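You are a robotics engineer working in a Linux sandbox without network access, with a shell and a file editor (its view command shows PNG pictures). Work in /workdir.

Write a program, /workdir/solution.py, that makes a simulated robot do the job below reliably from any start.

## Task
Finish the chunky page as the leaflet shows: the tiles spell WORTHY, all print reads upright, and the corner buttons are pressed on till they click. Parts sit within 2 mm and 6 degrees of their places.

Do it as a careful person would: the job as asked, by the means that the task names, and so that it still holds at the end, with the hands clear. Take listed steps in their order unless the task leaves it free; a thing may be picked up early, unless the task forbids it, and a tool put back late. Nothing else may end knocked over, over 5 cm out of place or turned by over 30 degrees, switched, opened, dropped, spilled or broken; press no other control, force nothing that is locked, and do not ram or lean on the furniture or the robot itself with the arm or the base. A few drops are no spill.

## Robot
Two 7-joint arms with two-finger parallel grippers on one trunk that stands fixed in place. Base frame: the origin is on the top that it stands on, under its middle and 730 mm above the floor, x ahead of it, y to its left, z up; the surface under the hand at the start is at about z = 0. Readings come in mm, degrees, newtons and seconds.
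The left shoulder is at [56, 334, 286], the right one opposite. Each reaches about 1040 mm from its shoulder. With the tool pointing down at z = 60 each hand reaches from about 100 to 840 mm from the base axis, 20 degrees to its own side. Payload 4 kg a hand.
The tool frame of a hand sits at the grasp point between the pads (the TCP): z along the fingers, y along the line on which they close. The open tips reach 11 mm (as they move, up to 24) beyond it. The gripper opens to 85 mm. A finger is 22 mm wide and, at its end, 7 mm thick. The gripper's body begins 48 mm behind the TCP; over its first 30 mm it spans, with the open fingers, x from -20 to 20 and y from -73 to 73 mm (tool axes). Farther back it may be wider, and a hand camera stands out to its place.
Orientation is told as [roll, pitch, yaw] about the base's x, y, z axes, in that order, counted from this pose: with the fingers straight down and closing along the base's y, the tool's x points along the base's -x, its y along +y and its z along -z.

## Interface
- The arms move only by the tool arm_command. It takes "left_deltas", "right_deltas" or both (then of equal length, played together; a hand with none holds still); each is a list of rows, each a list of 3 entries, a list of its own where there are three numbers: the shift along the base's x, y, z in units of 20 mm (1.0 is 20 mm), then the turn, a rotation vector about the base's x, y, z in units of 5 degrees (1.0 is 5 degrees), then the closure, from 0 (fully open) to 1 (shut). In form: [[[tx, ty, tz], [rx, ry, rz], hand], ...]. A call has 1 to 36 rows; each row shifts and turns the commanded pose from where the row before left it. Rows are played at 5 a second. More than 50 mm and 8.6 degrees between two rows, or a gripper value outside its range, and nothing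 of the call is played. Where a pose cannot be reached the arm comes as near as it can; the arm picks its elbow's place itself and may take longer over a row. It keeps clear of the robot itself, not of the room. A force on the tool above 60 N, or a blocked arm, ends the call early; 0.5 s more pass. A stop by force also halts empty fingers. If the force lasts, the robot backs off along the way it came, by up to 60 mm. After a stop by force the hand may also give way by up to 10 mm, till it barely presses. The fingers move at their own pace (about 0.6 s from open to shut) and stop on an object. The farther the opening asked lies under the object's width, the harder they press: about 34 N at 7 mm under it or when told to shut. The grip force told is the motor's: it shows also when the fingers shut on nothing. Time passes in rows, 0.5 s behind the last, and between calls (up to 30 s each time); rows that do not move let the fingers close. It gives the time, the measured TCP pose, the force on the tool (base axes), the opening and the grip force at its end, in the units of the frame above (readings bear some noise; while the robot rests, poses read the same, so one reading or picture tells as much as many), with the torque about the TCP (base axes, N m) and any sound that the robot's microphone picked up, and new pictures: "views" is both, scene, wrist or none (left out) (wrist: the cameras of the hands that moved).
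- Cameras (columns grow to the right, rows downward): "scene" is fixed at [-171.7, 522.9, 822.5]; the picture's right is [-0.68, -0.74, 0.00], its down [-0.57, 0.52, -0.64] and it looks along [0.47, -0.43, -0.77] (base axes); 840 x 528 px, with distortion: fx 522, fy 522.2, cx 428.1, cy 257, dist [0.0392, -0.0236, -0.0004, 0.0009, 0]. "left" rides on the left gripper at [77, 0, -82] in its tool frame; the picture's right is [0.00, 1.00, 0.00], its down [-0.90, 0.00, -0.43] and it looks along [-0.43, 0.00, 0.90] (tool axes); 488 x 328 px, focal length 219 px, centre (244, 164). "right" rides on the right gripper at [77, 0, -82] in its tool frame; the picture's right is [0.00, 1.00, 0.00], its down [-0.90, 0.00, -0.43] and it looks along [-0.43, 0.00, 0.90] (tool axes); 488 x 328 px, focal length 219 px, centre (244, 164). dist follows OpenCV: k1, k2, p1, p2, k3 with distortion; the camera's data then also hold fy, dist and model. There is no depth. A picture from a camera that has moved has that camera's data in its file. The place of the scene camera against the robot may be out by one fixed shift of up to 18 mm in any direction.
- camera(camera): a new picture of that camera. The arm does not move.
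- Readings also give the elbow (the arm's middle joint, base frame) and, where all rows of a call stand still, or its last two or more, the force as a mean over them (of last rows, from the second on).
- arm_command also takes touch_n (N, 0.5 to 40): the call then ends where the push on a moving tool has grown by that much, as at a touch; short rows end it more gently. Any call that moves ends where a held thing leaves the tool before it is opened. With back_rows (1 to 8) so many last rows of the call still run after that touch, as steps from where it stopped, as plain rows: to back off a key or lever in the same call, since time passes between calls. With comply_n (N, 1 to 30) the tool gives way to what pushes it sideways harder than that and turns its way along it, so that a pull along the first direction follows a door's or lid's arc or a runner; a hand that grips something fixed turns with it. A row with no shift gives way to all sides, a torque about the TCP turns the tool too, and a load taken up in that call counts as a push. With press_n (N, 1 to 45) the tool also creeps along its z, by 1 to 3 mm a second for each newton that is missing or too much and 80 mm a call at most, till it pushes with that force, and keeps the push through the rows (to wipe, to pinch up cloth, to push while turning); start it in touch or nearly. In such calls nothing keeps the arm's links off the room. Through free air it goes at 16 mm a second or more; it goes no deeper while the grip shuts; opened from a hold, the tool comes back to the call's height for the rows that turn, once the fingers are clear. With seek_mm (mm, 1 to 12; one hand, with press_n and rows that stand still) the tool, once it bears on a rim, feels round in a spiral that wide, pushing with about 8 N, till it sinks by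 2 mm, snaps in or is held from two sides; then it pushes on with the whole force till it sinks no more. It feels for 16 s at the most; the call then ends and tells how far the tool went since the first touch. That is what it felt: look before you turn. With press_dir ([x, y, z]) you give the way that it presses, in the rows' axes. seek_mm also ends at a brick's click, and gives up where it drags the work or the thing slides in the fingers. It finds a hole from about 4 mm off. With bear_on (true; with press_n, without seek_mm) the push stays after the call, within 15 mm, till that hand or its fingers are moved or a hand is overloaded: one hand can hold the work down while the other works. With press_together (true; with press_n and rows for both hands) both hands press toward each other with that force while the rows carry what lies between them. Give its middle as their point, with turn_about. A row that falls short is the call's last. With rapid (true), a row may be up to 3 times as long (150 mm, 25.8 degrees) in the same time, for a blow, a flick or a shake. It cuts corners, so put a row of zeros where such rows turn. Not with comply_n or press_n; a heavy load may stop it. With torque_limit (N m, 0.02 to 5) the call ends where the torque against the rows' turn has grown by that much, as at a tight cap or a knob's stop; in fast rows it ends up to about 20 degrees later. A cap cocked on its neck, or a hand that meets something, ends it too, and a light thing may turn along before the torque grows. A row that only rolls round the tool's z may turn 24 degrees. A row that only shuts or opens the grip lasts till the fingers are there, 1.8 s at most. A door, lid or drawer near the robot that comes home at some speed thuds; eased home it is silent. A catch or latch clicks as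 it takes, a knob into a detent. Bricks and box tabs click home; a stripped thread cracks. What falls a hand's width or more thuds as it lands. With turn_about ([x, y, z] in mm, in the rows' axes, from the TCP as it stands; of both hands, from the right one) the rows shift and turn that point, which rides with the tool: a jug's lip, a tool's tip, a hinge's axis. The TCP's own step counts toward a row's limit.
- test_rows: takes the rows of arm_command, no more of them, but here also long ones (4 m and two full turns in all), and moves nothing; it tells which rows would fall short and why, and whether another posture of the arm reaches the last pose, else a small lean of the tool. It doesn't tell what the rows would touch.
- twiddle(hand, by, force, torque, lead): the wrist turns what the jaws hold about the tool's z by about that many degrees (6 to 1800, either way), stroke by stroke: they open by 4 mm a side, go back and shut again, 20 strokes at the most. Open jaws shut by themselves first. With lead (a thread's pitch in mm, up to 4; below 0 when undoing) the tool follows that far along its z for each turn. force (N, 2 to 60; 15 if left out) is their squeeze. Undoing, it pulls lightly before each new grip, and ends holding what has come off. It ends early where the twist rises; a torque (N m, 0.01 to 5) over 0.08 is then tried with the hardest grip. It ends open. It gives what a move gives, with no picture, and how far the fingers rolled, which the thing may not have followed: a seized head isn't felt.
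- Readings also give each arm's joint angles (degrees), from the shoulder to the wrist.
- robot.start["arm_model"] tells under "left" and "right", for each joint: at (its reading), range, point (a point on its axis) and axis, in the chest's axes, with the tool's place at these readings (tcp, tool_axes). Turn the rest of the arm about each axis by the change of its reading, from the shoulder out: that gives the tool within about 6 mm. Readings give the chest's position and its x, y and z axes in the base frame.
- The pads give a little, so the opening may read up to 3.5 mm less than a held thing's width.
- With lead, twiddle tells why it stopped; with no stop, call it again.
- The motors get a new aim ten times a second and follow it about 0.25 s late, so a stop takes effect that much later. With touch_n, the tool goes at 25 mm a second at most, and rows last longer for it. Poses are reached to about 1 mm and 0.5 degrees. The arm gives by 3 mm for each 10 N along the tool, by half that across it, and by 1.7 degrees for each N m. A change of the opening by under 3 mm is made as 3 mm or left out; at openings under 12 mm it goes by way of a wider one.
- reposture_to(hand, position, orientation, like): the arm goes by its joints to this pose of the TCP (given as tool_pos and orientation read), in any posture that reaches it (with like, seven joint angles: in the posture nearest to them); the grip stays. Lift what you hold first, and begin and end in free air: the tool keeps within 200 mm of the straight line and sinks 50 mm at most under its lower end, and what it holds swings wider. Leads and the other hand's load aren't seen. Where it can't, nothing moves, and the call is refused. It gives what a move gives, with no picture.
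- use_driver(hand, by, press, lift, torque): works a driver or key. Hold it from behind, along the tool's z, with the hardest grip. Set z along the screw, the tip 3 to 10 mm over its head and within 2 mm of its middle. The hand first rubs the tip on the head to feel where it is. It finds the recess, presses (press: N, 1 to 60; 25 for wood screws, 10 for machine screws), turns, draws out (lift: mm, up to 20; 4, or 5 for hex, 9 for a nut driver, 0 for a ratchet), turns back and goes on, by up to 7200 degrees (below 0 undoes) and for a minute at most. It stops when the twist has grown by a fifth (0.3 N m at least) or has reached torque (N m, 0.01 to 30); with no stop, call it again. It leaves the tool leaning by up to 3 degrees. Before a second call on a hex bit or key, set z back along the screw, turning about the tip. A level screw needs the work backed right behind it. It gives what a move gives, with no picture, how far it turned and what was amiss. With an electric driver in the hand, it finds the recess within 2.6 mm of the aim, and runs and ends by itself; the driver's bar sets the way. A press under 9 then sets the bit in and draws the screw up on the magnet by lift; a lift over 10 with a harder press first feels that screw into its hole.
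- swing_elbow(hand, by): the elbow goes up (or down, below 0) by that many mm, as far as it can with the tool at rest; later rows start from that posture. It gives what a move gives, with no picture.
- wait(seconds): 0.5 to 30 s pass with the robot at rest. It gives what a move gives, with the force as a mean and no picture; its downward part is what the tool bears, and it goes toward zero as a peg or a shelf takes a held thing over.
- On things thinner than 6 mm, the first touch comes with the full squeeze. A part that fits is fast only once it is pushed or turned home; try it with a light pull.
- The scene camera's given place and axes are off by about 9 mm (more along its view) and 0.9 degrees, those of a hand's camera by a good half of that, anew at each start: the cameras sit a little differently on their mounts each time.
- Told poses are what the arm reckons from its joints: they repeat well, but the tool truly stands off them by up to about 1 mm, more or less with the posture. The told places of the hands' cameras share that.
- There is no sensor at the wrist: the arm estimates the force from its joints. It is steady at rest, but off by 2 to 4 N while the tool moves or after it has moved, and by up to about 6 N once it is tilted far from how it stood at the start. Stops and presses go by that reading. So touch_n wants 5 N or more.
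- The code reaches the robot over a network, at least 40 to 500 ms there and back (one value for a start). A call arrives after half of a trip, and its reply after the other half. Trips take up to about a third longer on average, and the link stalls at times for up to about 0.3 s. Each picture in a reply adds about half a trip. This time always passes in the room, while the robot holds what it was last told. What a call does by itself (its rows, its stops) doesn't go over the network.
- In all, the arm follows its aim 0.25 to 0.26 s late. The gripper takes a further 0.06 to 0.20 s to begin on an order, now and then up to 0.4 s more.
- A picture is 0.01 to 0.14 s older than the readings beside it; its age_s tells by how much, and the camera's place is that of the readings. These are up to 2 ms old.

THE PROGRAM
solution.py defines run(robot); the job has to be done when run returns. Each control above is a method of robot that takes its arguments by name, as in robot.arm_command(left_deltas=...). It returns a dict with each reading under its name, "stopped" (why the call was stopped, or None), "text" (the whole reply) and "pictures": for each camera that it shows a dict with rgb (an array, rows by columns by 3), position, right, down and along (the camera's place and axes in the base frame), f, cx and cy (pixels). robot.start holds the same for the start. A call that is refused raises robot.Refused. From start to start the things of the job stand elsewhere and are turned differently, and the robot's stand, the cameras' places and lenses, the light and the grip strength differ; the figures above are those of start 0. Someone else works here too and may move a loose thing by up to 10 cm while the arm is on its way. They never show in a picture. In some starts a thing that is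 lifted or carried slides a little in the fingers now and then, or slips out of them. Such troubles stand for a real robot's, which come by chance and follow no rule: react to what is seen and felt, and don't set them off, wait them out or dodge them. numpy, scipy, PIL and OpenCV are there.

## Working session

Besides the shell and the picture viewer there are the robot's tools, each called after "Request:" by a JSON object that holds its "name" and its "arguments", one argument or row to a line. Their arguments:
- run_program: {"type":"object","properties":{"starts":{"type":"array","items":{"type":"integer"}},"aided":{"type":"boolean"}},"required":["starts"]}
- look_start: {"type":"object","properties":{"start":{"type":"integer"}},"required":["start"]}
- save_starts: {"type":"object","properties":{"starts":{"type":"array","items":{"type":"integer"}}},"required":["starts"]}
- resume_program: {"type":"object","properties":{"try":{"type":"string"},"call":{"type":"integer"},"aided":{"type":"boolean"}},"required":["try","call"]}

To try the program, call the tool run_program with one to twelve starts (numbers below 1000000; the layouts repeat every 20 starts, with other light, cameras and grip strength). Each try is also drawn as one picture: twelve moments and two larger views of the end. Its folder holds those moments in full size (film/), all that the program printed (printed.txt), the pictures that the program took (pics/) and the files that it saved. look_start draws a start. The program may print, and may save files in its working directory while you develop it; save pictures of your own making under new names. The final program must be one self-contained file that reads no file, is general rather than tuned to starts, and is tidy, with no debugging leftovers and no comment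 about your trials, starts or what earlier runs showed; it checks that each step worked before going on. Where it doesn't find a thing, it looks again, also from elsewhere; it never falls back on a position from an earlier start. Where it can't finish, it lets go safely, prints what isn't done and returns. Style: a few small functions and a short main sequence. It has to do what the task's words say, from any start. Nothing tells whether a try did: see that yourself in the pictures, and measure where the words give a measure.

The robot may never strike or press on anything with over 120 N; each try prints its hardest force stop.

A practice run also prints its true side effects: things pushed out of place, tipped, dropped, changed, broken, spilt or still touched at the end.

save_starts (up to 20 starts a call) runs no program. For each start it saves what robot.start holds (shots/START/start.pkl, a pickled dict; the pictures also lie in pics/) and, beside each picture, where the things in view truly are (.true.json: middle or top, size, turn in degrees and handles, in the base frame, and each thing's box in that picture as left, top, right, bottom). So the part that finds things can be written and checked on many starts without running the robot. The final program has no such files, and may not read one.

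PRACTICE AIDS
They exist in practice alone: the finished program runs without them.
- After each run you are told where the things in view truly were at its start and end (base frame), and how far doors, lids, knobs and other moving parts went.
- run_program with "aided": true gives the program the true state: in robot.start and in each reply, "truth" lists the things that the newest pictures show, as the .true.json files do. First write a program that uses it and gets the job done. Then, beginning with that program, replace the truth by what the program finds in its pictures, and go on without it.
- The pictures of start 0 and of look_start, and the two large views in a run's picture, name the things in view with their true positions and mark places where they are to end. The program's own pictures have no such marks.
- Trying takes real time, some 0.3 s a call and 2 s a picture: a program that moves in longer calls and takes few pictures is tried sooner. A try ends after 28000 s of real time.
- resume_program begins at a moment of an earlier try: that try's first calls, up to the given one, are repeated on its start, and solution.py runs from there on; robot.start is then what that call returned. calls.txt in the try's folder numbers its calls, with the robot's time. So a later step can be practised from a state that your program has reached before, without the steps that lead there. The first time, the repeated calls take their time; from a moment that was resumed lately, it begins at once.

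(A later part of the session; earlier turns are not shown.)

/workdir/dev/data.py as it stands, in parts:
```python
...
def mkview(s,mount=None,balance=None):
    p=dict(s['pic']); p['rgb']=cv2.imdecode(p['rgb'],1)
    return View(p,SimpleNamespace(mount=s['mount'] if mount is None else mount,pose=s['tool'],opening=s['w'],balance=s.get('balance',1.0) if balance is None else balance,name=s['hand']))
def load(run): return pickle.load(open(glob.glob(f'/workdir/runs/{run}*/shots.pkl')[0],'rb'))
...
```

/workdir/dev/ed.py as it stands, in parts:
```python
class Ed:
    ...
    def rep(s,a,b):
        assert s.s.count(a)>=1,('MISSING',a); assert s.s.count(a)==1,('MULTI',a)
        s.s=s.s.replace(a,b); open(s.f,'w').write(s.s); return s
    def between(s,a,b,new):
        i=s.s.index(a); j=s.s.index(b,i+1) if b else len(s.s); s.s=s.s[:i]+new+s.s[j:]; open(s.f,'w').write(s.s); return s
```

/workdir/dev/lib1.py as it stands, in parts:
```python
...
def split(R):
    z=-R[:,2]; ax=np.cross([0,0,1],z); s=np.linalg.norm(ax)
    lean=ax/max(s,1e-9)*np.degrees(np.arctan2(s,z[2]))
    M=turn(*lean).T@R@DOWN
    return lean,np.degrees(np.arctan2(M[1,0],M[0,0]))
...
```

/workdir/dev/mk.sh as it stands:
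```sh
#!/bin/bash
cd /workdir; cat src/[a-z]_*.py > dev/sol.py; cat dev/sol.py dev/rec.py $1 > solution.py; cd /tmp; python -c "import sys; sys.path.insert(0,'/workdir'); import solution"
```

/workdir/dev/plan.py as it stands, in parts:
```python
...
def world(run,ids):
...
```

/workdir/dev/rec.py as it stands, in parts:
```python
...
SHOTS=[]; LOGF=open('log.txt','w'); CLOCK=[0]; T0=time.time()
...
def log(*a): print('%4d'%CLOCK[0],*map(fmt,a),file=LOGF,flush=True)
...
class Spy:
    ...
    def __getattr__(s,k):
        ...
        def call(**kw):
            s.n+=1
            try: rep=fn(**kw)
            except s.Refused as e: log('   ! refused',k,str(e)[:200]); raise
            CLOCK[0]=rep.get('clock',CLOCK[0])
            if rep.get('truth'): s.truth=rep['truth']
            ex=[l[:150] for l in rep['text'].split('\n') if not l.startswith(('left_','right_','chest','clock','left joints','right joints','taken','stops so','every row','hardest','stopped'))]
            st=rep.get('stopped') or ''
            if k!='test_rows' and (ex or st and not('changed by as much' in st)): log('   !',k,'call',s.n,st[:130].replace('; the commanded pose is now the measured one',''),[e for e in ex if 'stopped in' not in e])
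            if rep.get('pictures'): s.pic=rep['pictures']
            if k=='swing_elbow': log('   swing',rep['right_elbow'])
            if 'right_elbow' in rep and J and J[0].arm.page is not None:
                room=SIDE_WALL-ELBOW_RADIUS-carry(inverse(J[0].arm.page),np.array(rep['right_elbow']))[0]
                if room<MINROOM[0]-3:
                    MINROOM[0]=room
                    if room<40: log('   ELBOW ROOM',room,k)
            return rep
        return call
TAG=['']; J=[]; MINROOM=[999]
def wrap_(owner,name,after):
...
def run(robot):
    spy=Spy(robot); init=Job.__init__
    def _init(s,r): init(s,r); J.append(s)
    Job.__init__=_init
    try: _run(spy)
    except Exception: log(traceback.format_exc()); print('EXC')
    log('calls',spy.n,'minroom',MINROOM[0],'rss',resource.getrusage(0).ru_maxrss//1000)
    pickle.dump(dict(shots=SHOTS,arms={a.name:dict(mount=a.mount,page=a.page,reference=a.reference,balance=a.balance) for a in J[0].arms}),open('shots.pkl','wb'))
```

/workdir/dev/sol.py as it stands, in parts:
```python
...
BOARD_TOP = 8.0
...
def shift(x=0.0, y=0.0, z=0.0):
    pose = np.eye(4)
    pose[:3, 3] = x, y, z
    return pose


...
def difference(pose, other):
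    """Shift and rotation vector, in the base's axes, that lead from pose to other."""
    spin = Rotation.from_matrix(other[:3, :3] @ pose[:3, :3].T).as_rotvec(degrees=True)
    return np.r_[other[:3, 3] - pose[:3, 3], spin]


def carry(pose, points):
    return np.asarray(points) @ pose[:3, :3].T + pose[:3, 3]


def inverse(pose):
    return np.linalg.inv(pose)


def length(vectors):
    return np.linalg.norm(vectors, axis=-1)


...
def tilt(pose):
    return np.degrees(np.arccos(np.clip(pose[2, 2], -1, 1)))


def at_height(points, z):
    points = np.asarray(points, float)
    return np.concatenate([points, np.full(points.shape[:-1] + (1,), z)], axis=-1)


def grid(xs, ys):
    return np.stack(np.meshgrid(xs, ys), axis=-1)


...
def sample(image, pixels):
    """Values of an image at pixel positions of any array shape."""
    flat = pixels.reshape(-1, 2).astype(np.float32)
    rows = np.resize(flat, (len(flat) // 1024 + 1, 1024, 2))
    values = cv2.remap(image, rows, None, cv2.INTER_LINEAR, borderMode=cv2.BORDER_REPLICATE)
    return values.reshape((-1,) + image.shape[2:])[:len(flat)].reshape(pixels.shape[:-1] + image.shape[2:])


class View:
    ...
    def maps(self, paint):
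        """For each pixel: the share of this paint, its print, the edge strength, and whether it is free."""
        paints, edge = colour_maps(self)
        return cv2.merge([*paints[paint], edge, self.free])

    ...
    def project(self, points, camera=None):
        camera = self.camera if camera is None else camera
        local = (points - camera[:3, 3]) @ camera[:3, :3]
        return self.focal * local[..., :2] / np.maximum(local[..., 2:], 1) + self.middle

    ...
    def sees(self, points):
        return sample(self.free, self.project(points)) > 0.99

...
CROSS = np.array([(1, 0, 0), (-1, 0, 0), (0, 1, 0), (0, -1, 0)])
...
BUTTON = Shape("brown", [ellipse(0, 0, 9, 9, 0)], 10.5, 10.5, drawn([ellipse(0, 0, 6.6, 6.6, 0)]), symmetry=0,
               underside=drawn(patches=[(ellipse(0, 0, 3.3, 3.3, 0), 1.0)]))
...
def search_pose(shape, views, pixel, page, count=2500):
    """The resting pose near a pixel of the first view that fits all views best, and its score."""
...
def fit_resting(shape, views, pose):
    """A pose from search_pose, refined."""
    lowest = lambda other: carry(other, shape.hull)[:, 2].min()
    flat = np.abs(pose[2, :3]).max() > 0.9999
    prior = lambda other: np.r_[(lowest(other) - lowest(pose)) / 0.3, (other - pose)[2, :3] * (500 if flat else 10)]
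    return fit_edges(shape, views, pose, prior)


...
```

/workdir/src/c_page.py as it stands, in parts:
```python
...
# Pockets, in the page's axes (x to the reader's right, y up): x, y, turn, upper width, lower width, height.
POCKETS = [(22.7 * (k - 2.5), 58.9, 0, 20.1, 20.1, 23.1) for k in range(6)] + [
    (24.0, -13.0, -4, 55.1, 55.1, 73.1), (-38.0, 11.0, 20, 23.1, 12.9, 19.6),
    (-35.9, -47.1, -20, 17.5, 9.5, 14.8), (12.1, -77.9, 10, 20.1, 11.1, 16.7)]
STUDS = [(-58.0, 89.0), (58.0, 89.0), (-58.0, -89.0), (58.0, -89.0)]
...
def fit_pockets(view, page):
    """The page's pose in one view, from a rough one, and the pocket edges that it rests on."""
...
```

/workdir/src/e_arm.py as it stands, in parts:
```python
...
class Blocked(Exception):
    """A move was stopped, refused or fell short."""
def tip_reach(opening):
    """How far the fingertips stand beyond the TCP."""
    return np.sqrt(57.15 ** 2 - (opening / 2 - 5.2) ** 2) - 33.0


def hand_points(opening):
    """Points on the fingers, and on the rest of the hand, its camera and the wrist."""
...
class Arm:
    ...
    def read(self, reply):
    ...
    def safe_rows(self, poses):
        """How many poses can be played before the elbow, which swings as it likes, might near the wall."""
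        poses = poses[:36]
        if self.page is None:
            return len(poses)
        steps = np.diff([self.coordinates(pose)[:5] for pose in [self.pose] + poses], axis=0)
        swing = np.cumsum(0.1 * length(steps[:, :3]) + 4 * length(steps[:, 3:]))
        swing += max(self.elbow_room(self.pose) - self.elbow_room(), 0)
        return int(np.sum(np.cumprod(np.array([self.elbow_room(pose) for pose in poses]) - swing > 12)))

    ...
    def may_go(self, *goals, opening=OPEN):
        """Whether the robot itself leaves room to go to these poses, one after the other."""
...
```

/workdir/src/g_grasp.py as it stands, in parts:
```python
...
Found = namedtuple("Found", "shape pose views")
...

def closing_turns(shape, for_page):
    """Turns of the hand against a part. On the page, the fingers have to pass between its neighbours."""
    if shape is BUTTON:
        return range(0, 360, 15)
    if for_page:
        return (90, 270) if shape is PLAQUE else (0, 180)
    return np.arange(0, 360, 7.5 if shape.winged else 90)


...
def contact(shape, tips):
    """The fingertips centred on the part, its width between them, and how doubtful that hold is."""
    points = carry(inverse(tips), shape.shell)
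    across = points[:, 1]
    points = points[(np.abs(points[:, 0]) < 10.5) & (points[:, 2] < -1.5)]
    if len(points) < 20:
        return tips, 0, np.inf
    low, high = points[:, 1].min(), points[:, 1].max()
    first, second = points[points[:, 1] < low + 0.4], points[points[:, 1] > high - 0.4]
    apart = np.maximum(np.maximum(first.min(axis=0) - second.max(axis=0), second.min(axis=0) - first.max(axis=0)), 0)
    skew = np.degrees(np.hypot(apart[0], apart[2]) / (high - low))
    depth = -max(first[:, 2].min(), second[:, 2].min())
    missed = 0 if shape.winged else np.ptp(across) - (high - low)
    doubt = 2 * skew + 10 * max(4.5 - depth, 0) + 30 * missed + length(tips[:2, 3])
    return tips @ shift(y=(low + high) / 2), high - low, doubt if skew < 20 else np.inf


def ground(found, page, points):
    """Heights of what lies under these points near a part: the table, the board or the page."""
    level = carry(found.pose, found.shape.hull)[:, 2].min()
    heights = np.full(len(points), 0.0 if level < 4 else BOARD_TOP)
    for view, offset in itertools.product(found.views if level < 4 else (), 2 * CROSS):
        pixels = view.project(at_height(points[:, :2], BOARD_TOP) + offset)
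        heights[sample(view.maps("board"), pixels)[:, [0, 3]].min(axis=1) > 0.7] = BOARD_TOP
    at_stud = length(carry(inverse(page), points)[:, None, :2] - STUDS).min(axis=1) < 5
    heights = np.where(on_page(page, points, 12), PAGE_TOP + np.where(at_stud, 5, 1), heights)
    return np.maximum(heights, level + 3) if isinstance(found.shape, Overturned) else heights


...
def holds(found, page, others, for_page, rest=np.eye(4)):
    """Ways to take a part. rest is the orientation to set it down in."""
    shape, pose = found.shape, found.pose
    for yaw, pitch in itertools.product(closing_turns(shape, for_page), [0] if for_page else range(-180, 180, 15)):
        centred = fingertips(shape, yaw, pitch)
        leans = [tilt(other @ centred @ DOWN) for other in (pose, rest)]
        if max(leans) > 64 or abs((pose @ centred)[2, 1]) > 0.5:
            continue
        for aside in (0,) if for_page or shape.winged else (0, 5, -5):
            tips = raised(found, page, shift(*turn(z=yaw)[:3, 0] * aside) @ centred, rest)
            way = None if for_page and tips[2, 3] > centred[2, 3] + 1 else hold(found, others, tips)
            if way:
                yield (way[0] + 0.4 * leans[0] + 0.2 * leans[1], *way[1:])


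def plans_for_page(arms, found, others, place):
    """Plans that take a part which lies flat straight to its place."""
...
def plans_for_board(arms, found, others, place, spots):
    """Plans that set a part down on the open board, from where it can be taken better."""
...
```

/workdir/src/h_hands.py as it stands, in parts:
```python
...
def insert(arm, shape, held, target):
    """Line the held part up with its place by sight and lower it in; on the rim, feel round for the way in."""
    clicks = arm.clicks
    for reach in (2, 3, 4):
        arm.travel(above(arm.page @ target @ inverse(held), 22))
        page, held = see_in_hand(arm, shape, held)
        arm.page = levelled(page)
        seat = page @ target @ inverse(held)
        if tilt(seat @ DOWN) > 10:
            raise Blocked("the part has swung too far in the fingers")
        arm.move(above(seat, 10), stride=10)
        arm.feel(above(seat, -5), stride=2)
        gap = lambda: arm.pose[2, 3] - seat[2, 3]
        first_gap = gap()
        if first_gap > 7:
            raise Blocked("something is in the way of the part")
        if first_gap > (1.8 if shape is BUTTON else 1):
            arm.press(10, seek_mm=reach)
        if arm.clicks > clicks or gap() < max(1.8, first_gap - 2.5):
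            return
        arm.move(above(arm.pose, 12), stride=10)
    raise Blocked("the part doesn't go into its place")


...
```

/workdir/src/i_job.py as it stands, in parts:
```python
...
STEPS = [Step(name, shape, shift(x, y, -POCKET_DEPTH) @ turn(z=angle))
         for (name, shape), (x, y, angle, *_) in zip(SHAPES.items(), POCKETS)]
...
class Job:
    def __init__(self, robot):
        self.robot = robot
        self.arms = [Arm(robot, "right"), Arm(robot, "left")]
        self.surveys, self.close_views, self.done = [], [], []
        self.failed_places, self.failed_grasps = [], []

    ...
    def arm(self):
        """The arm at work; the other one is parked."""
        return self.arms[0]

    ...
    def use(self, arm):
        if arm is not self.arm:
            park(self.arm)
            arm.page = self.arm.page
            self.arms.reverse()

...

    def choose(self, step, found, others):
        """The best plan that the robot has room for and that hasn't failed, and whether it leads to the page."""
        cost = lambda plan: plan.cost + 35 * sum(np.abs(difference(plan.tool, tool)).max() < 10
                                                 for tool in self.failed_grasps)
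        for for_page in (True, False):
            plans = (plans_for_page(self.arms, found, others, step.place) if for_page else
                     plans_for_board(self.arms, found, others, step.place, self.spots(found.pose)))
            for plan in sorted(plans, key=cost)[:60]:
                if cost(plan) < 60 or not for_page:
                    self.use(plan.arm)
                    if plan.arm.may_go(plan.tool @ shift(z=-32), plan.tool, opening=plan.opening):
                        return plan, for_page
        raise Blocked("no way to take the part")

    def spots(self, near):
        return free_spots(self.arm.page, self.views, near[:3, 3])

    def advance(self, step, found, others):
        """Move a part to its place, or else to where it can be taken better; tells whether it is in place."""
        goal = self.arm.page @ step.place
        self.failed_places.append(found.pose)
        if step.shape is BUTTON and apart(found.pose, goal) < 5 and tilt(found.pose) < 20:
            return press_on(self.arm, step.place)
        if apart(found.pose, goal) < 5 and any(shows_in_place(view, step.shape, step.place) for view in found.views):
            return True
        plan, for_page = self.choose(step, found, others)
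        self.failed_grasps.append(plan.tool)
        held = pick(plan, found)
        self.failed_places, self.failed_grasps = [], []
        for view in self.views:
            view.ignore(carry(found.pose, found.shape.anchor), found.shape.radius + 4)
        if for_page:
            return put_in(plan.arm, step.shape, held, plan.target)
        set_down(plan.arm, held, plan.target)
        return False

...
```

```bash
cd /workdir && p(){ awk -v a=$2 -v b=$3 '$1>=a && $1<=b' runs/$1/log.txt | cut -c1-190; echo ------; }; p 018_start24 795 885; p 018_start34 1130 1300; p 018_start47 1060 1135; p 018_start33 200 330; p 018_start40 950 1030
```

```text
 795  grip 23.25 27.90 16.50
 804   hand shot 61 [0.54 -0.14 0.16 -0.02 -0.26 -0.95] page [-0.21 0.95 0.31 0.03]
 808   feel touch [0.47 -0.22 7.25 0.18] F [-0.90 -1.00 -1.00]
 825    ! arm_command call 437  ['the right tool went since the first touch: [-0.4, 0.1, -0.1]']
 825   press 10 {'seek_mm': 2} [-0.50 0.10 -0.10] F [1.90 -2.40 7.60]
 828   hand shot 62 [0.74 -0.05 0.30 -0.04 -0.37 0.41] page [-0.41 -1.06 0.30 0.13]
 832   feel touch [0.20 0.77 6.80 0.04] F [-0.50 0.20 -1.40]
 850    ! arm_command call 444  ['the right tool went since the first touch: [1.1, 1.7, 0.2]']
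 850   press 10 {'seek_mm': 3} [1.40 1.50 0.10] F [-3.20 -3.90 6.10]
 853   hand shot 63 [0.14 -0.19 0.31 -0.01 0.05 -0.01] page [0.24 0.60 0.31 -0.03]
 857   feel touch [0.59 0.32 6.59 -0.02] F [-1.10 -0.20 -0.60]
 865    ! arm_command call 451 stopped in row 10 (right hand): it sank and bears again, or is held from two sides ['the right tool went since the first touch: [2.0, 1.7, 0.1]']
 865   press 10 {'seek_mm': 4} [1.80 1.70 0.00] F [-4.70 -1.50 -0.90]
 869  in place True small butterfly shot 64 [0.86 0.48 0.87] 2.18
 869 == small butterfly True real 930 cpu 80
 878  inspect gold butterfly [383 -264] right shot 65 ([381, -262, 8, -117, 0], '', [2.24], [])
 878  plan page right cost 1.88 w 32.83 44.83 lean 0 
------
1135  inspect button [520 -204] right shot 82 ([524, -200, 0, 9, 0], '', [1.87, 1.98], [])
1135  plan board right cost 28.87 w 17.96 29.96 lean 0 ([368, -19, 8, -89, 0], 0)
1155   feel free [0.52 0.44 -0.46 0.17] F [-0.30 -0.10 0.60]
1157   BLOCKED the fingers didn't close on the part in ['pick', 'close_on', 'close_on'] shot 83
1157  grip 10.96 11.10 0.40
1179  inspect button [524 -200] right shot 85 ([524, -200, 0, 26, 0], '', [1.86, 1.98], [])
1179  plan board right cost 28.14 w 18.06 30.06 lean 0 ([368, -19, 8, -89, 0], 0)
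1199   feel free [0.34 -0.23 0.66 -0.03] F [0.50 0.70 -0.10]
1201   BLOCKED the fingers didn't close on the part in ['pick', 'close_on', 'close_on'] shot 86
1201  grip 11.06 10.70 0.00
1221  inspect button [524 -200] right shot 88 ([524, -200, 0, -162, 0], '', [1.75, 1.93], [])
1221  plan board right cost 72.40 w 17.61 29.61 lean 45 ([368, -19, 8, -89, 0], 45)
1225    ! swing_elbow call 613  ['right hand out of reach, approached as far as the arm can: row 1']
1225    swing [321.0, -339.0, 615.9]
1235   feel free [0.44 0.11 0.63 0.05] F [0.40 -1.00 0.60]
1237   BLOCKED the fingers didn't close on the part in ['pick', 'close_on', 'close_on'] shot 89
1237  grip 10.61 10.40 0.00
1242    ! swing_elbow call 625  ['right hand out of reach, approached as far as the arm can: row 1']
1242    swing [313.0, -233.9, 608.0]
1261  inspect button [529 -199] right shot 91 ([530, -200, 0, 28, 0], '', [1.97, 1.77], [])
1261  plan board right cost 14.00 w 18.06 30.06 lean 15 ([368, -19, 8, -89, 0], 15)
1280   feel free [-0.37 0.74 -0.24 0.09] F [-0.80 0.00 -0.30]
1282  grip 11.06 18.10 26.60
1299   feel touch [-0.36 -0.33 4.49 0.04] F [-1.20 -0.30 1.30]
------
1068    no go left [125 -245 31] [0.26 0.03 -0.97]
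1068    no go left [125 -245 31] [0.26 0.03 -0.97]
1068    no go left [121 -243 30] [0.26 -0.03 -0.97]
1068    no go left [121 -243 30] [0.26 -0.03 -0.97]
1068    no go left [125 -243 31] [0.26 -0.03 -0.97]
1068    no go left [125 -243 31] [0.26 -0.03 -0.97]
1068    no go left [120 -243 28] [0.50 -0.06 -0.87]
1068    no go left [120 -243 28] [0.50 -0.06 -0.87]
1068    no go left [121 -246 30] [0.26 0.03 -0.97]
1068    no go left [121 -246 30] [0.26 0.03 -0.97]
1068    no go left [130 -244 32] [0.26 -0.03 -0.97]
1068    no go left [130 -244 32] [0.26 -0.03 -0.97]
1068    no go left [125 -243 30] [0.50 -0.06 -0.87]
1068    no go left [125 -243 30] [0.50 -0.06 -0.87]
1068    no go left [125 -245 30] [0.50 0.07 -0.87]
1068    no go left [125 -245 30] [0.50 0.07 -0.87]
1068    no go left [120 -246 28] [0.50 0.07 -0.87]
1068    no go left [120 -246 28] [0.50 0.07 -0.87]
1068    no go left [130 -244 32] [0.26 0.03 -0.97]
1068    no go left [130 -244 32] [0.26 0.03 -0.97]
1068    no go left [132 -244 33] [-0.00 0.00 -1.00]
1068    no go left [132 -244 33] [-0.00 0.00 -1.00]
1068    no go left [132 -244 33] [-0.00 0.00 -1.00]
1068    no go left [132 -244 33] [-0.00 0.00 -1.00]
1068    no go left [132 -244 33] [-0.00 0.00 -1.00]
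1068    no go left [132 -244 33] [-0.00 0.00 -1.00]
1068    no go left [132 -244 33] [-0.00 0.00 -1.00]
1068    no go left [132 -244 33] [-0.00 0.00 -1.00]
1068  plan board left cost 35.47 w 17.96 29.96 lean 0 ([265, -171, 8, -90, 0], 0)
1090   feel free [-0.35 0.24 -0.20 -0.08] F [-1.30 1.50 -2.20]
1091   BLOCKED the fingers didn't close on the part in ['pick', 'close_on', 'close_on'] shot 72
1091  grip 10.96 10.30 0.00
------
 215  inspect tile W [182 281] left shot 16 ([185, 285, 9, 122, 90], '', [1.43, 1.92, 1.44], [])
 220    no go right [163 279 29] [0.48 0.13 -0.87]
 220    no go right [163 279 27] [0.48 0.13 -0.87]
 220    no go right [163 279 34] [0.48 0.13 -0.87]
 220    no go right [158 278 23] [0.83 0.23 -0.50]
 220    no go right [158 278 23] [0.83 0.23 -0.50]
 220    no go right [158 278 26] [0.83 0.23 -0.50]
 220   BLOCKED no way to take the part in ['finish', 'advance', 'choose'] shot 16
 265  inspect tile W [178 283] left shot 19 ([171, 281, 9, 98, 90], '', [1.54, 1.43, 1.49], [])
 265  plan board left cost 29.70 w 22.00 34.00 lean 30 ([314, 180, 8, -89, 0], 60)
 283   feel free [0.20 0.69 0.30 0.02] F [-0.70 -0.50 -1.70]
 286  grip 15.00 22.00 38.30
 303   feel touch [0.97 -0.09 3.85 0.19] F [6.00 -1.70 -0.10]
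------
 966  inspect gold butterfly [347 -384] right shot 67 ([349, -376, 4, 60, 39], '', [2.22, 1.02, 2.3], [])
 966  plan board right cost 13.45 w 32.83 44.83 lean 12 ([292, -196, 8, -80, 0], 30)
 970    ! swing_elbow call 462  ['right hand out of reach, approached as far as the arm can: row 1']
 970    swing [172.0, -448.9, 673.7]
 976   feel free [0.18 -0.45 -0.05 -0.16] F [0.00 -2.10 -1.70]
 978  grip 30.63 32.50 10.30
 995    ELBOW ROOM 21.58 arm_command
 998    ELBOW ROOM 10.65 arm_command
 998   feel touch [0.01 0.14 3.56 -0.11] F [0.70 -1.60 -0.40]
1001    ! swing_elbow call 476  ['right hand out of reach, approached as far as the arm can: row 1']
1001    swing [307.8, -436.0, 609.2]
1010  inspect gold butterfly [292 -192] right shot 69 ([293, -195, 8, -81, 0], '', [2.38], ['button'])
1010  plan page right cost 2.20 w 32.83 44.83 lean 0 
1023   feel free [0.23 0.09 -0.19 0.14] F [0.80 -1.00 0.00]
1024  grip 30.63 32.50 6.90
1029   hand shot 71 [0.35 -0.27 -0.41 0.18 -0.65 -0.69] page [-0.09 0.36 0.56 0.01]
------
```

```bash
cd /workdir && awk '$1>=1091 && $1<=1160' runs/018_start47/log.txt | grep -v "no go" | cut -c1-190; cd dev; cat > t29.py <<'E'
from data import *
import re
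for run in sorted(glob.glob('/workdir/runs/01[78]*')):
    D=load(os.path.basename(run)); L=open(run+'/log.txt').read().split('\n')
    for n,l in enumerate(L):
        m=re.search(r'hand shot (\d+)',l)
        if not m: continue
        s=D['shots'][int(m[1])]
        if s['shape']!='button': continue
        nxt=[x for x in L[n+1:n+6] if 'seek_mm' in x]; off=np.array(re.search(r'\} \[(.*?)\]',nxt[0])[1].split(),float) if nxt else np.zeros(3)
        T=s['tool']; page=s['page_seen']; b=carry(inverse(page),carry(T@s['held'],[0,0,0]))
        tp=[t for t in s['truth'] if t['name']=='corner button']; c=carry(T@s['held'],[0,0,5]); t=min(tp,key=lambda t:length(t['centre']-c))
        print(run[-7:],m[1],s['hand'][0],'stud',b[:2].round(),'camdir',(inverse(page)@T)[:2,0].round(),'seek(tool)',(off@T[:3,:3])[:2].round(1),'est-exp',(s['held']-s['expected'])[:3,3].round(1),'truth-est',((t['centre']-c)@T[:3,:3]).round(1),'pg',difference(s['page'],page)[[0,1,2,5]].round(1),round(tilt(page),1))
E
OMP_NUM_THREADS=1 python t29.py
```

```text
1091   BLOCKED the fingers didn't close on the part in ['pick', 'close_on', 'close_on'] shot 72
1091  grip 10.96 10.30 0.00
1141  inspect button [131 -244] right shot 75 ([132, -244, 0, -83, 0], '', [1.8, 1.5, 1.92], [])
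start20 145 r stud [-58.  88.] camdir [0. 1.] seek(tool) [-2.1 -1. ] est-exp [-0.5  0.1  0.2] truth-est [ 0.3 -1.  -0.5] pg [ 0.6 -0.2 -0.   0. ] 0.2
start20 150 r stud [59. 89.] camdir [-0. -1.] seek(tool) [-0.6  0.3] est-exp [-0.4  0.2  0.2] truth-est [ 0.3  0.2 -1.2] pg [-0.8  0.2 -0.   0.3] 0.1
start20 155 l stud [-57. -90.] camdir [0. 1.] seek(tool) [0. 0.] est-exp [0.4 0.2 0.4] truth-est [-1.4 -0.  -0.1] pg [ 1.5  1.1 -0.1  0.8] 0.2
start20 158 r stud [ 58. -87.] camdir [-0.  1.] seek(tool) [-2.6 -0.3] est-exp [ 0.9 -0.2  0.5] truth-est [ 0.1 -0.4 -1.5] pg [-1.3 -0.4 -0.1 -0.2] 0.2
start22 69 r stud [-54.  89.] camdir [ 0. -1.] seek(tool) [0. 0.] est-exp [-0.4  0.1  0.2] truth-est [ 1.  -0.4 -1.4] pg [-0.3  2.8 -0.2  0. ] 0.2
start22 74 r stud [58. 87.] camdir [-0. -1.] seek(tool) [0. 0.] est-exp [0.  0.7 0.2] truth-est [-0.2 -0.4 -0.6] pg [ 1.5  0.2 -0.   0.1] 0.3
start22 81 r stud [-61. -88.] camdir [-0.  1.] seek(tool) [-3.5 -0.3] est-exp [-0.8 -0.4 -0.2] truth-est [ 0.4  0.6 -0.9] pg [-1.9 -2.5 -0.1  0.2] 0.1
start22 84 r stud [ 57. -90.] camdir [0. 1.] seek(tool) [-2.4 -0. ] est-exp [ 0.3 -0.2 -0.1] truth-est [ 0.4  0.8 -0.9] pg [1.  0.7 0.3 0.4] 0.4
start23 75 r stud [-57.  88.] camdir [0. 1.] seek(tool) [-0.8  0.1] est-exp [-0.9  0.3 -0.3] truth-est [ 0.6 -0.7 -0.1] pg [ 0.1 -0.1  0.4  0. ] 0.2
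start23 83 r stud [58. 88.] camdir [-0.  1.] seek(tool) [-2.5 -1.7] est-exp [-0.5 -0.1 -0.1] truth-est [ 1.3 -0.2 -1.5] pg [ 0.4  0.9  0.4 -0.2] 0.2
start23 89 r stud [-59. -88.] camdir [-0. -1.] seek(tool) [0. 0.] est-exp [ 0.  -0.8  0.3] truth-est [ 1.   1.5 -0.8] pg [-0.7 -0.2 -0.2  0.8] 0.1
start23 101 r stud [ 60. -89.] camdir [-0.  1.] seek(tool) [0. 0.] est-exp [-0.7  0.3  0. ] truth-est [ 0.3 -0.5  0.1] pg [-0.2  0.7 -0.1 -0.5] 0.2
start28 64 r stud [-58.  89.] camdir [0. 1.] seek(tool) [-2.8  0.6] est-exp [0.2 0.3 0.2] truth-est [ 0.3 -0.3 -1.2] pg [-0.1 -0.6  0.1 -0.1] 0.3
start28 68 r stud [59. 90.] camdir [-0. -1.] seek(tool) [0.9 1. ] est-exp [-0.  -0.2  0.3] truth-est [ 0.3  0.3 -1. ] pg [-0.7 -0.1 -0.6  0.5] 0.3
start28 71 r stud [-57. -90.] camdir [-0. -1.] seek(tool) [1.  0.1] est-exp [ 0.1 -0.1  0.3] truth-est [-0.1  0.2 -1.9] pg [ 0.7  1.2 -0.4  0.3] 0.0
start28 77 r stud [ 59. -88.] camdir [-0.  1.] seek(tool) [-0.7 -2. ] est-exp [-0.4  0.2  0.2] truth-est [ 0.4  0.1 -0.8] pg [-0.8  0.  -0.2 -0.4] 0.0
start31 73 r stud [-58.  88.] camdir [-0.  1.] seek(tool) [-3.2 -1.1] est-exp [-0.1 -0.2  0. ] truth-est [ 1.4  0.9 -0.5] pg [ 0.8  0.7  0.6 -0. ] 0.2
start31 76 l stud [58. 87.] camdir [0. 1.] seek(tool) [0.3 0.8] est-exp [-0.2  0.2  0.1] truth-est [ 0.7  0.4 -0.7] pg [-0.7 -2.7  0.9  1.7] 0.2
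start31 86 r stud [-56. -90.] camdir [ 0. -1.] seek(tool) [0.5 0.4] est-exp [ 0.2 -0.3  0.3] truth-est [ 0.1 -0.7 -0.4] pg [ 0.2  1.4  0.3 -1. ] 0.2
start31 165 r stud [ 58. -89.] camdir [0. 1.] seek(tool) [-0.5 -1.8] est-exp [ 0.3 -0.1  0.1] truth-est [ 0.   0.5 -0.7] pg [ 0.3 -0.3  0.2 -0. ] 0.1
start32 84 r stud [-58.  89.] camdir [-0. -1.] seek(tool) [0.2 0.2] est-exp [-0.6  0.2  0.1] truth-est [ 1.1 -0.3 -0.4] pg [ 0.1  0.6 -0.7 -0.1] 0.4
start32 89 r stud [58. 89.] camdir [-0. -1.] seek(tool) [ 0.4 -0. ] est-exp [-0.1  0.4  0.1] truth-est [-0.3 -0.9 -0.8] pg [ 0.8  0.2 -0.5  0.1] 0.6
start32 95 r stud [-59. -89.] camdir [0. 1.] seek(tool) [-3.   0.1] est-exp [-0.1 -0.3  1.8] truth-est [ 0.2  0.4 -2.1] pg [-0.7 -1.1 -0.2 -0.1] 0.4
start32 101 r stud [ 56. -89.] camdir [0. 1.] seek(tool) [ 0.2 -0.8] est-exp [ 0.6 -0.3  0. ] truth-est [-0.   0.7 -1. ] pg [-0.2  0.  -0.2  0.5] 0.3
start24 71 r stud [-60.  88.] camdir [0. 1.] seek(tool) [-3.3 -1. ] est-exp [-0.6 -0.1 -0.1] truth-est [ 1.1 -0.  -0.3] pg [ 1.  -2.7  0.8  0.2] 0.2
start24 76 l stud [59. 91.] camdir [-0.  1.] seek(tool) [-0.3  0.2] est-exp [-0.4  0.1 -0.1] truth-est [ 0.9 -0.4 -0.6] pg [-0.8  2.3  0.3 -0.8] 0.2
start24 82 r stud [-60. -88.] camdir [0. 1.] seek(tool) [-0.2 -0.2] est-exp [-0.1 -0.   0.1] truth-est [ 0.3 -0.6 -0.7] pg [ 0.5 -0.   0.2  1.3] 0.1
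start24 85 r stud [ 59. -86.] camdir [ 0. -1.] seek(tool) [0. 0.] est-exp [-0.4 -0.   0.2] truth-est [-0.2  0.5 -0.4] pg [-1.6  0.2  0.4 -0.4] 0.2
start25 59 l stud [-59.  87.] camdir [-0.  1.] seek(tool) [-2.6 -0.5] est-exp [0.2 0.5 0.2] truth-est [ 0.6 -1.2 -0.6] pg [ 0.8 -1.4  0.7 -0.3] 0.1
start25 62 l stud [59. 90.] camdir [0. 1.] seek(tool) [0. 0.] est-exp [0.2 0.7 0.3] truth-est [-0.  -1.4 -0.2] pg [-0.9  0.2  0.6  0.4] 0.2
start25 66 l stud [-58. -90.] camdir [ 0. -1.] seek(tool) [ 0.5 -0.2] est-exp [0.3 0.2 0.3] truth-est [-0.3  0.6 -0.9] pg [1.2 0.3 0.7 0. ] 0.1
start25 69 r stud [ 59. -89.] camdir [0. 1.] seek(tool) [-2.6  0.1] est-exp [-0.6  0.1 -0.1] truth-est [ 1.2  0.5 -0.7] pg [-0.6  0.9 -0.1  0.2] 0.1
start33 76 r stud [-59.  89.] camdir [-0.  1.] seek(tool) [-1.6 -1.8] est-exp [-0.  -0.3 -0.1] truth-est [-0.1 -0.9 -0.7] pg [-0.2 -0.1  0.2 -0.1] 0.1
start33 82 r stud [59. 88.] camdir [0. 1.] seek(tool) [-0.8 -0. ] est-exp [-0.1 -0.4  0.3] truth-est [-0.3 -0.4 -0.4] pg [0.2 0.1 0.  0.8] 0.3
start33 85 r stud [-58. -90.] camdir [0. 1.] seek(tool) [0. 0.] est-exp [0.3 0.  0.4] truth-est [-0.6 -0.1 -0.9] pg [0.1 0.2 0.1 0.2] 0.1
start33 91 r stud [ 58. -88.] camdir [ 0. -1.] seek(tool) [0. 0.] est-exp [-0.6  0.2  0. ] truth-est [ 1.   0.5 -1. ] pg [-0.1 -0.3  0.3 -0.1] 0.4
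start34 68 r stud [-58.  89.] camdir [-0.  1.] seek(tool) [ 0.4 -0.3] est-exp [-0.2  0.1 -0.1] truth-est [ 0.8 -0.2 -0.1] pg [-0.2  0.5  0.5  0. ] 0.1
start34 74 r stud [58. 89.] camdir [-0. -1.] seek(tool) [0. 0.] est-exp [ 0.2 -0.5  0.3] truth-est [ 0.   0.3 -1.5] pg [ 0.1 -0.2 -0.1 -0. ] 0.6
start34 80 r stud [-59. -89.] camdir [ 0. -1.] seek(tool) [0. 0.] est-exp [-0.  -0.2  0.3] truth-est [ 0.2  0.5 -1.1] pg [0.2 0.2 0.3 0.3] 0.2
start34 96 r stud [ 58. -89.] camdir [-0.  1.] seek(tool) [-0.2  0.1] est-exp [-0.1 -0.  -0.2] truth-est [1.  0.3 0.1] pg [-0.1  0.1  0.1 -0. ] 0.2
start40 75 r stud [-59.  89.] camdir [0. 1.] seek(tool) [-0.2 -0.2] est-exp [ 0.1 -0.4  0.8] truth-est [ 0.5  0.8 -0.3] pg [ 0.2 -0.1  0.2 -0. ] 0.2
start40 78 r stud [58. 89.] camdir [-0.  1.] seek(tool) [-2.7 -1.3] est-exp [-0.1 -0.3  0.1] truth-est [ 1.2  0.5 -1.4] pg [-0.3  0.6  0.5 -0.3] 0.1
start40 82 l stud [-58. -87.] camdir [0. 1.] seek(tool) [0. 0.] est-exp [-0.3 -0.2 -0.2] truth-est [ 0.5  0.1 -0.1] pg [-0.9  0.5  0.1  0.3] 0.1
start40 85 l stud [ 58. -90.] camdir [-0.  1.] seek(tool) [-0.5  0. ] est-exp [ 0.6 -0.1  0.4] truth-est [-0.2  0.4 -0.5] pg [ 1.3 -0.3  0.1 -0.1] 0.1
start47 65 l stud [-59.  88.] camdir [0. 1.] seek(tool) [0.5 0.9] est-exp [0.1 0.4 0. ] truth-est [ 0.7  0.4 -0.2] pg [ 0.5 -1.3 -0.  -0.3] 0.3
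start47 68 r stud [57. 89.] camdir [-0. -1.] seek(tool) [0.8 0.3] est-exp [-0.   0.4  0.3] truth-est [-0.7 -0.1 -0.4] pg [-0.6 -0.7 -0.5 -0. ] 0.6
start47 79 r stud [-57. -90.] camdir [0. 1.] seek(tool) [-3.   0.6] est-exp [ 0.4 -0.1  0.1] truth-est [ 0.7  0.3 -0.7] pg [ 1.5  2.5 -0.2  0.3] 0.2
start47 82 r stud [ 58. -87.] camdir [0. 1.] seek(tool) [-0.5 -0.3] est-exp [-0.3 -0.1 -0.3] truth-est [ 1.6 -0.2 -0.5] pg [-2.3  0.4 -0.2  0.3] 0.1
```

```bash
cd /workdir/dev; cat > t30.py <<'E'
from data import *
A=[];S=[]
for run in sorted(glob.glob('/workdir/runs/01[78]*')):
    D=load(os.path.basename(run)); sh=D['shots']
    tp=[t['centre'] for s in sh[:14] for t in s['truth'] if t['name']=='chunky page']
    for hand in('right','left'):
        vs=[s for s in sh[:14] if s['tag']=='study_page' and s['hand']==hand]
        pg=[s for s in sh[:14] if s['tag']=='survey' and s['hand']==hand][0]
        if tp: A.append(pg['page'][:2,3]-tp[0][:2])
        for s in vs[:2]:
            v=mkview(s,pg['mount'],pg['balance']); page=fit_pockets(v,pg['page'])[0]
            for k,st in enumerate(STUDS):
                g=at_height(grid(np.arange(-6,6.1,.25),np.arange(-6,6.1,.25))+st,3.0); w=carry(page,g)
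                if not v.sees(w).all(): continue
                c=sample(v.rgb,v.project(w)); y=np.log(c[...,1]+.02)-np.log(c[...,2]+.02); y=np.clip(y-np.median(y)-0.15,0,0.3)
                if y.sum()<10: continue
                S.append([k,*((g[...,:2]*y[...,None]).sum((0,1))/y.sum()-st)])
A=np.array(A);print(A.mean(0),A.std(0),len(A)); S=np.array(S)
for k in range(4): print(k,S[S[:,0]==k,1:].mean(0),S[S[:,0]==k,1:].std(0),(S[:,0]==k).sum())
E
OMP_NUM_THREADS=1 python t30.py
```

```text
[0.93 0.12] [0.35 0.44] 24
0 [ 0.62 -1.61] [0.14 0.21] 23
1 [-0.61 -1.66] [0.24 0.21] 25
2 [ 0.5  -0.25] [0.3  0.41] 33
3 [-0.44 -0.31] [0.27 0.36] 34
```

```bash
cd /workdir && awk '$1>=1141 && $1<=1235' runs/018_start47/log.txt | grep -v "no go" | cut -c1-190; python - <<'E'
import sys; sys.path.insert(0,'dev')
from ed import Ed
e=Ed('c_page.py')
e.rep('58.9, 0, 20.1','59.9, 0, 20.1').rep('(24.0, -13.0,','(24.0, -12.0,').rep('(-38.0, 11.0,','(-38.0, 12.0,').rep('-47.1,','-46.1,').rep('-77.9,','-76.9,')
e=Ed('g_grasp.py')
e.rep('''    for view, offset in itertools.product(found.views if level < 4 else (), 2 * CROSS):
        pixels = view.project(at_height(points[:, :2], BOARD_TOP) + offset)
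        heights[sample(view.maps("board"), pixels)[:, [0, 3]].min(axis=1) > 0.7] = BOARD_TOP
''','''    for view in found.views if level < 4 else ():
        pixels = view.project(np.stack([at_height(points[:, :2], z) for z in (1, BOARD_TOP)]) + 1.5 * CROSS[:, None, None])
        heights[np.any(sample(view.maps("board"), pixels)[..., [0, 3]].min(axis=(1, 3)) > 0.6, axis=0)] = BOARD_TOP
''')
e.rep('(0, 5, -5)','(0, 4, -4, 7.5, -7.5)')
e.rep('''doubt = 2 * skew + 10 * max(4.5 - depth, 0) + 30 * missed + length(tips[:2, 3])
    return tips @ shift(y=(low + high) / 2), high - low, doubt if skew < 20 else np.inf''','''doubt = 2 * skew + 10 * max(4.5 - depth, 0) + 30 * max(3 - depth, 0) + 30 * missed + length(tips[:2, 3])
    return tips @ shift(y=(low + high) / 2), high - low, doubt if skew < 20 else np.inf''')
e=Ed('h_hands.py')
e.rep('''        if arm.clicks > clicks or gap() < max(1.8, first_gap - 2.5):
''','''        if arm.clicks > clicks or gap() < max(2.8, first_gap - 2.5):
''')
e=Ed('i_job.py')
e.between('    def choose(self','    def spots(','''    def choose(self, step, found, others):
        """The best plan that the robot has room for and that hasn't failed, and whether it leads to the page."""
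        cost = lambda plan: plan.cost + 35 * sum(alike(plan, other) for other in self.failed_plans)
        no_room = []
        for for_page in (True, False):
            plans = (plans_for_page(self.arms, found, others, step.place) if for_page else
                     plans_for_board(self.arms, found, others, step.place, self.spots(found.pose)))
            for plan in sorted(plans, key=cost):
                if for_page and cost(plan) > 60 or any(alike(plan, other) for other in no_room):
                    continue
                self.use(plan.arm)
                if plan.arm.may_go(plan.tool @ shift(z=-32), plan.tool, opening=plan.opening):
                    return plan, for_page
                no_room.append(plan)
        raise Blocked("no way to take the part")

''')
e.rep('self.failed_grasps.append(plan.tool)','self.failed_plans.append(plan)')
s=e.s.replace('failed_grasps','failed_plans'); open(e.f,'w').write(s)
e=Ed('g_grasp.py')
e.rep('''def closing_turns(''','''def alike(plan, other):
    change = difference(plan.tool, other.tool)
    return plan.arm is other.arm and length(change[:3]) < 3 and length(change[3:]) < 20


def closing_turns(''')
e=Ed('e_arm.py')
e.rep('''swing = np.cumsum(0.1 * length(steps[:, :3]) + 4 * length(steps[:, 3:]))''','''swing = np.cumsum(0.1 * length(steps[:, :3]) + 4 * length(steps[:, 3:]))''')
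e.rep('- swing > 12)))','- swing > 30)))')
s=open('dev/rec.py').read()
s=s.replace("            if k=='swing_elbow'","            if 'right_elbow' in rep and (kw.get('right_deltas') or kw.get('hand')=='right') and k!='test_rows': TRACE.append((rep['clock'],k,len(kw.get('right_deltas',[])),rep['right_tool_pos'],rep['right_orientation'],rep['right_joint angles'],rep['right_elbow']))\n            if k=='swing_elbow'").replace("MINROOM=[999]","MINROOM=[999]; TRACE=[]").replace("dict(shots=SHOTS,","dict(shots=SHOTS,trace=TRACE,")
open('dev/rec.py','w').write(s)
E
dev/mk.sh; cat > dev/t31.py <<'E'
from plan import *
import time
for run,ids,pt,st in(('017_start31',[87,88],[181,-337,5],13),('018_start34',[81,82],[524,-200,5],13),('018_start47',[70,71],[132,-245,5],13)):
    shape=BUTTON;J,vs,D=world(run,ids); page=J.arm.page
    pose,sc=search_pose(shape,vs,vs[0].project(np.array(pt,float)),page); pose=fit_resting(shape,vs,pose); f=Found(shape,pose,vs); t0=time.time()
    P=sorted(plans_for_board(J.arms,f,[],STEPS[st].place,J.spots(pose)),key=lambda p:p.cost); print(run,pose[:3,3].round(1),sc,len(P),time.time()-t0)
    for p in P[:6]+[p for p in P if p.arm.name=='right'][:3]:
        tips=p.tool@shift(z=tip_reach(p.width)); pts=carry(p.tool,hand_points(p.width+4)[0]); l=carry(inverse(page),pts); over=np.abs(l[:,1]+1-20)<160
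        print('  ',round(p.cost),p.arm.name,(tips[:3,3]-pose[:3,3]).round(1),p.tool[:3,2].round(2),p.tool[:3,1].round(2),'lowest over board',pts[over,2].min() if over.any() else None)
E
cd dev; OMP_NUM_THREADS=1 python t31.py
```

```text
1141  inspect button [131 -244] right shot 75 ([132, -244, 0, -83, 0], '', [1.8, 1.5, 1.92], [])
1164  plan board left cost 15.01 w 18.07 30.07 lean 0 ([265, -171, 8, -90, 0], 0)
1180   feel free [-0.17 -0.23 -1.23 -0.20] F [-0.10 1.10 -0.90]
1181  grip 11.07 17.60 25.10
1192   feel touch [-0.32 -0.30 5.25 0.24] F [-1.00 2.70 -1.50]
1210  inspect button [260 -171] right shot 77 ([265, -171, 8, 61, 0], '', [1.79], [])
1210  plan page right cost 0.38 w 18.06 30.06 lean 0 
1218   feel free [-0.02 0.92 -0.39 -0.20] F [-1.30 0.20 2.60]
1219  grip 11.06 18.00 23.80
1224   hand shot 79 [0.43 -0.12 0.12 0.02 -0.02 0.00] page [1.54 2.47 -0.18 0.31]
1228   feel touch [0.49 0.33 9.73 0.32] F [0.20 1.80 2.00]
017_start31 [ 181.  -336.5    0. ] 2.0002379559664636 129 1.707899808883667
   14 left [-4.   0.4  5.2] [ 0. -0. -1.] [ 0.1  1.  -0. ] lowest over board None
   14 left [-3.9 -0.7  5.2] [ 0. -0. -1.] [-0.16  0.99 -0.  ] lowest over board 31.477489482817116
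   14 left [-4.   0.4  5.2] [ 0. -0. -1.] [-0.1 -1.   0. ] lowest over board None
   14 left [-3.9 -0.7  5.2] [ 0. -0. -1.] [ 0.16 -0.99  0.  ] lowest over board 31.477489482817113
   18 left [-7.5  0.7  5.2] [ 0. -0. -1.] [ 0.1  1.  -0. ] lowest over board None
   18 left [-7.4 -1.2  5.2] [ 0. -0. -1.] [-0.16  0.99 -0.  ] lowest over board None
   22 right [-4.   0.4  6.7] [-0.5   0.05 -0.87] [-0.1 -1.   0. ] lowest over board 12.653892065576686
   22 right [-3.9 -0.6  7.7] [-0.49 -0.08 -0.87] [ 0.16 -0.99  0.  ] lowest over board 9.34645829777375
   25 right [-7.   2.6  7.7] [-0.47  0.18 -0.87] [-0.35 -0.94  0.  ] lowest over board 9.345613192454447
018_start34 [ 523.8 -200.5    0.3] 1.948944348108082 33 1.2186017036437988
   8 right [7.5 0.6 5.3] [ 0. -0. -1.] [ 0.07 -1.    0.  ] lowest over board None
   17 right [7.5 0.6 5.3] [ 0.26  0.02 -0.97] [ 0.07 -1.    0.  ] lowest over board 15.418231884128161
   17 right [ 7.4 -1.4  7.9] [ 0.25 -0.05 -0.97] [ 0.19  0.98 -0.  ] lowest over board 9.362162382077983
   18 right [ 7.4 -1.4  7.9] [ 0.25 -0.05 -0.97] [-0.19 -0.98  0.  ] lowest over board 9.362162382077983
   18 left [7.5 0.6 5.3] [ 0. -0. -1.] [ 0.07 -1.    0.  ] lowest over board None
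   18 left [7.5 0.6 5.3] [ 0. -0. -1.] [-0.07  1.   -0.  ] lowest over board None
   8 right [7.5 0.6 5.3] [ 0. -0. -1.] [ 0.07 -1.    0.  ] lowest over board None
   17 right [7.5 0.6 5.3] [ 0.26  0.02 -0.97] [ 0.07 -1.    0.  ] lowest over board 15.418231884128161
   17 right [ 7.4 -1.4  7.9] [ 0.25 -0.05 -0.97] [ 0.19  0.98 -0.  ] lowest over board 9.362162382077983
018_start47 [ 132.1 -243.8    0.7] 1.630945685702971 221 1.7341148853302002
   14 left [-4.   0.2  5.2] [ 0.  0. -1.] [0.06 1.   0.  ] lowest over board None
   14 left [-3.9 -0.8  5.2] [ 0.  0. -1.] [-0.2   0.98  0.  ] lowest over board None
   14 left [-4.   0.2  5.2] [ 0.  0. -1.] [-0.06 -1.   -0.  ] lowest over board None
   14 left [-3.9 -0.8  5.2] [ 0.  0. -1.] [ 0.2  -0.98 -0.  ] lowest over board None
   18 left [-7.5  0.4  5.2] [ 0.  0. -1.] [0.06 1.   0.  ] lowest over board None
   18 left [-7.3 -1.5  5.2] [ 0.  0. -1.] [-0.2   0.98  0.  ] lowest over board None
   22 right [-3.9 -0.8  7.1] [-0.49 -0.1  -0.87] [ 0.2  -0.98 -0.  ] lowest over board 13.67754658383155
   25 right [-7.3 -1.5  6.7] [-0.49 -0.1  -0.87] [ 0.2  -0.98 -0.  ] lowest over board 18.50125904677327
   27 right [-6.7 -3.4 10.5] [-0.45 -0.22 -0.87] [ 0.45 -0.89 -0.  ] lowest over board 17.144150223790064
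```

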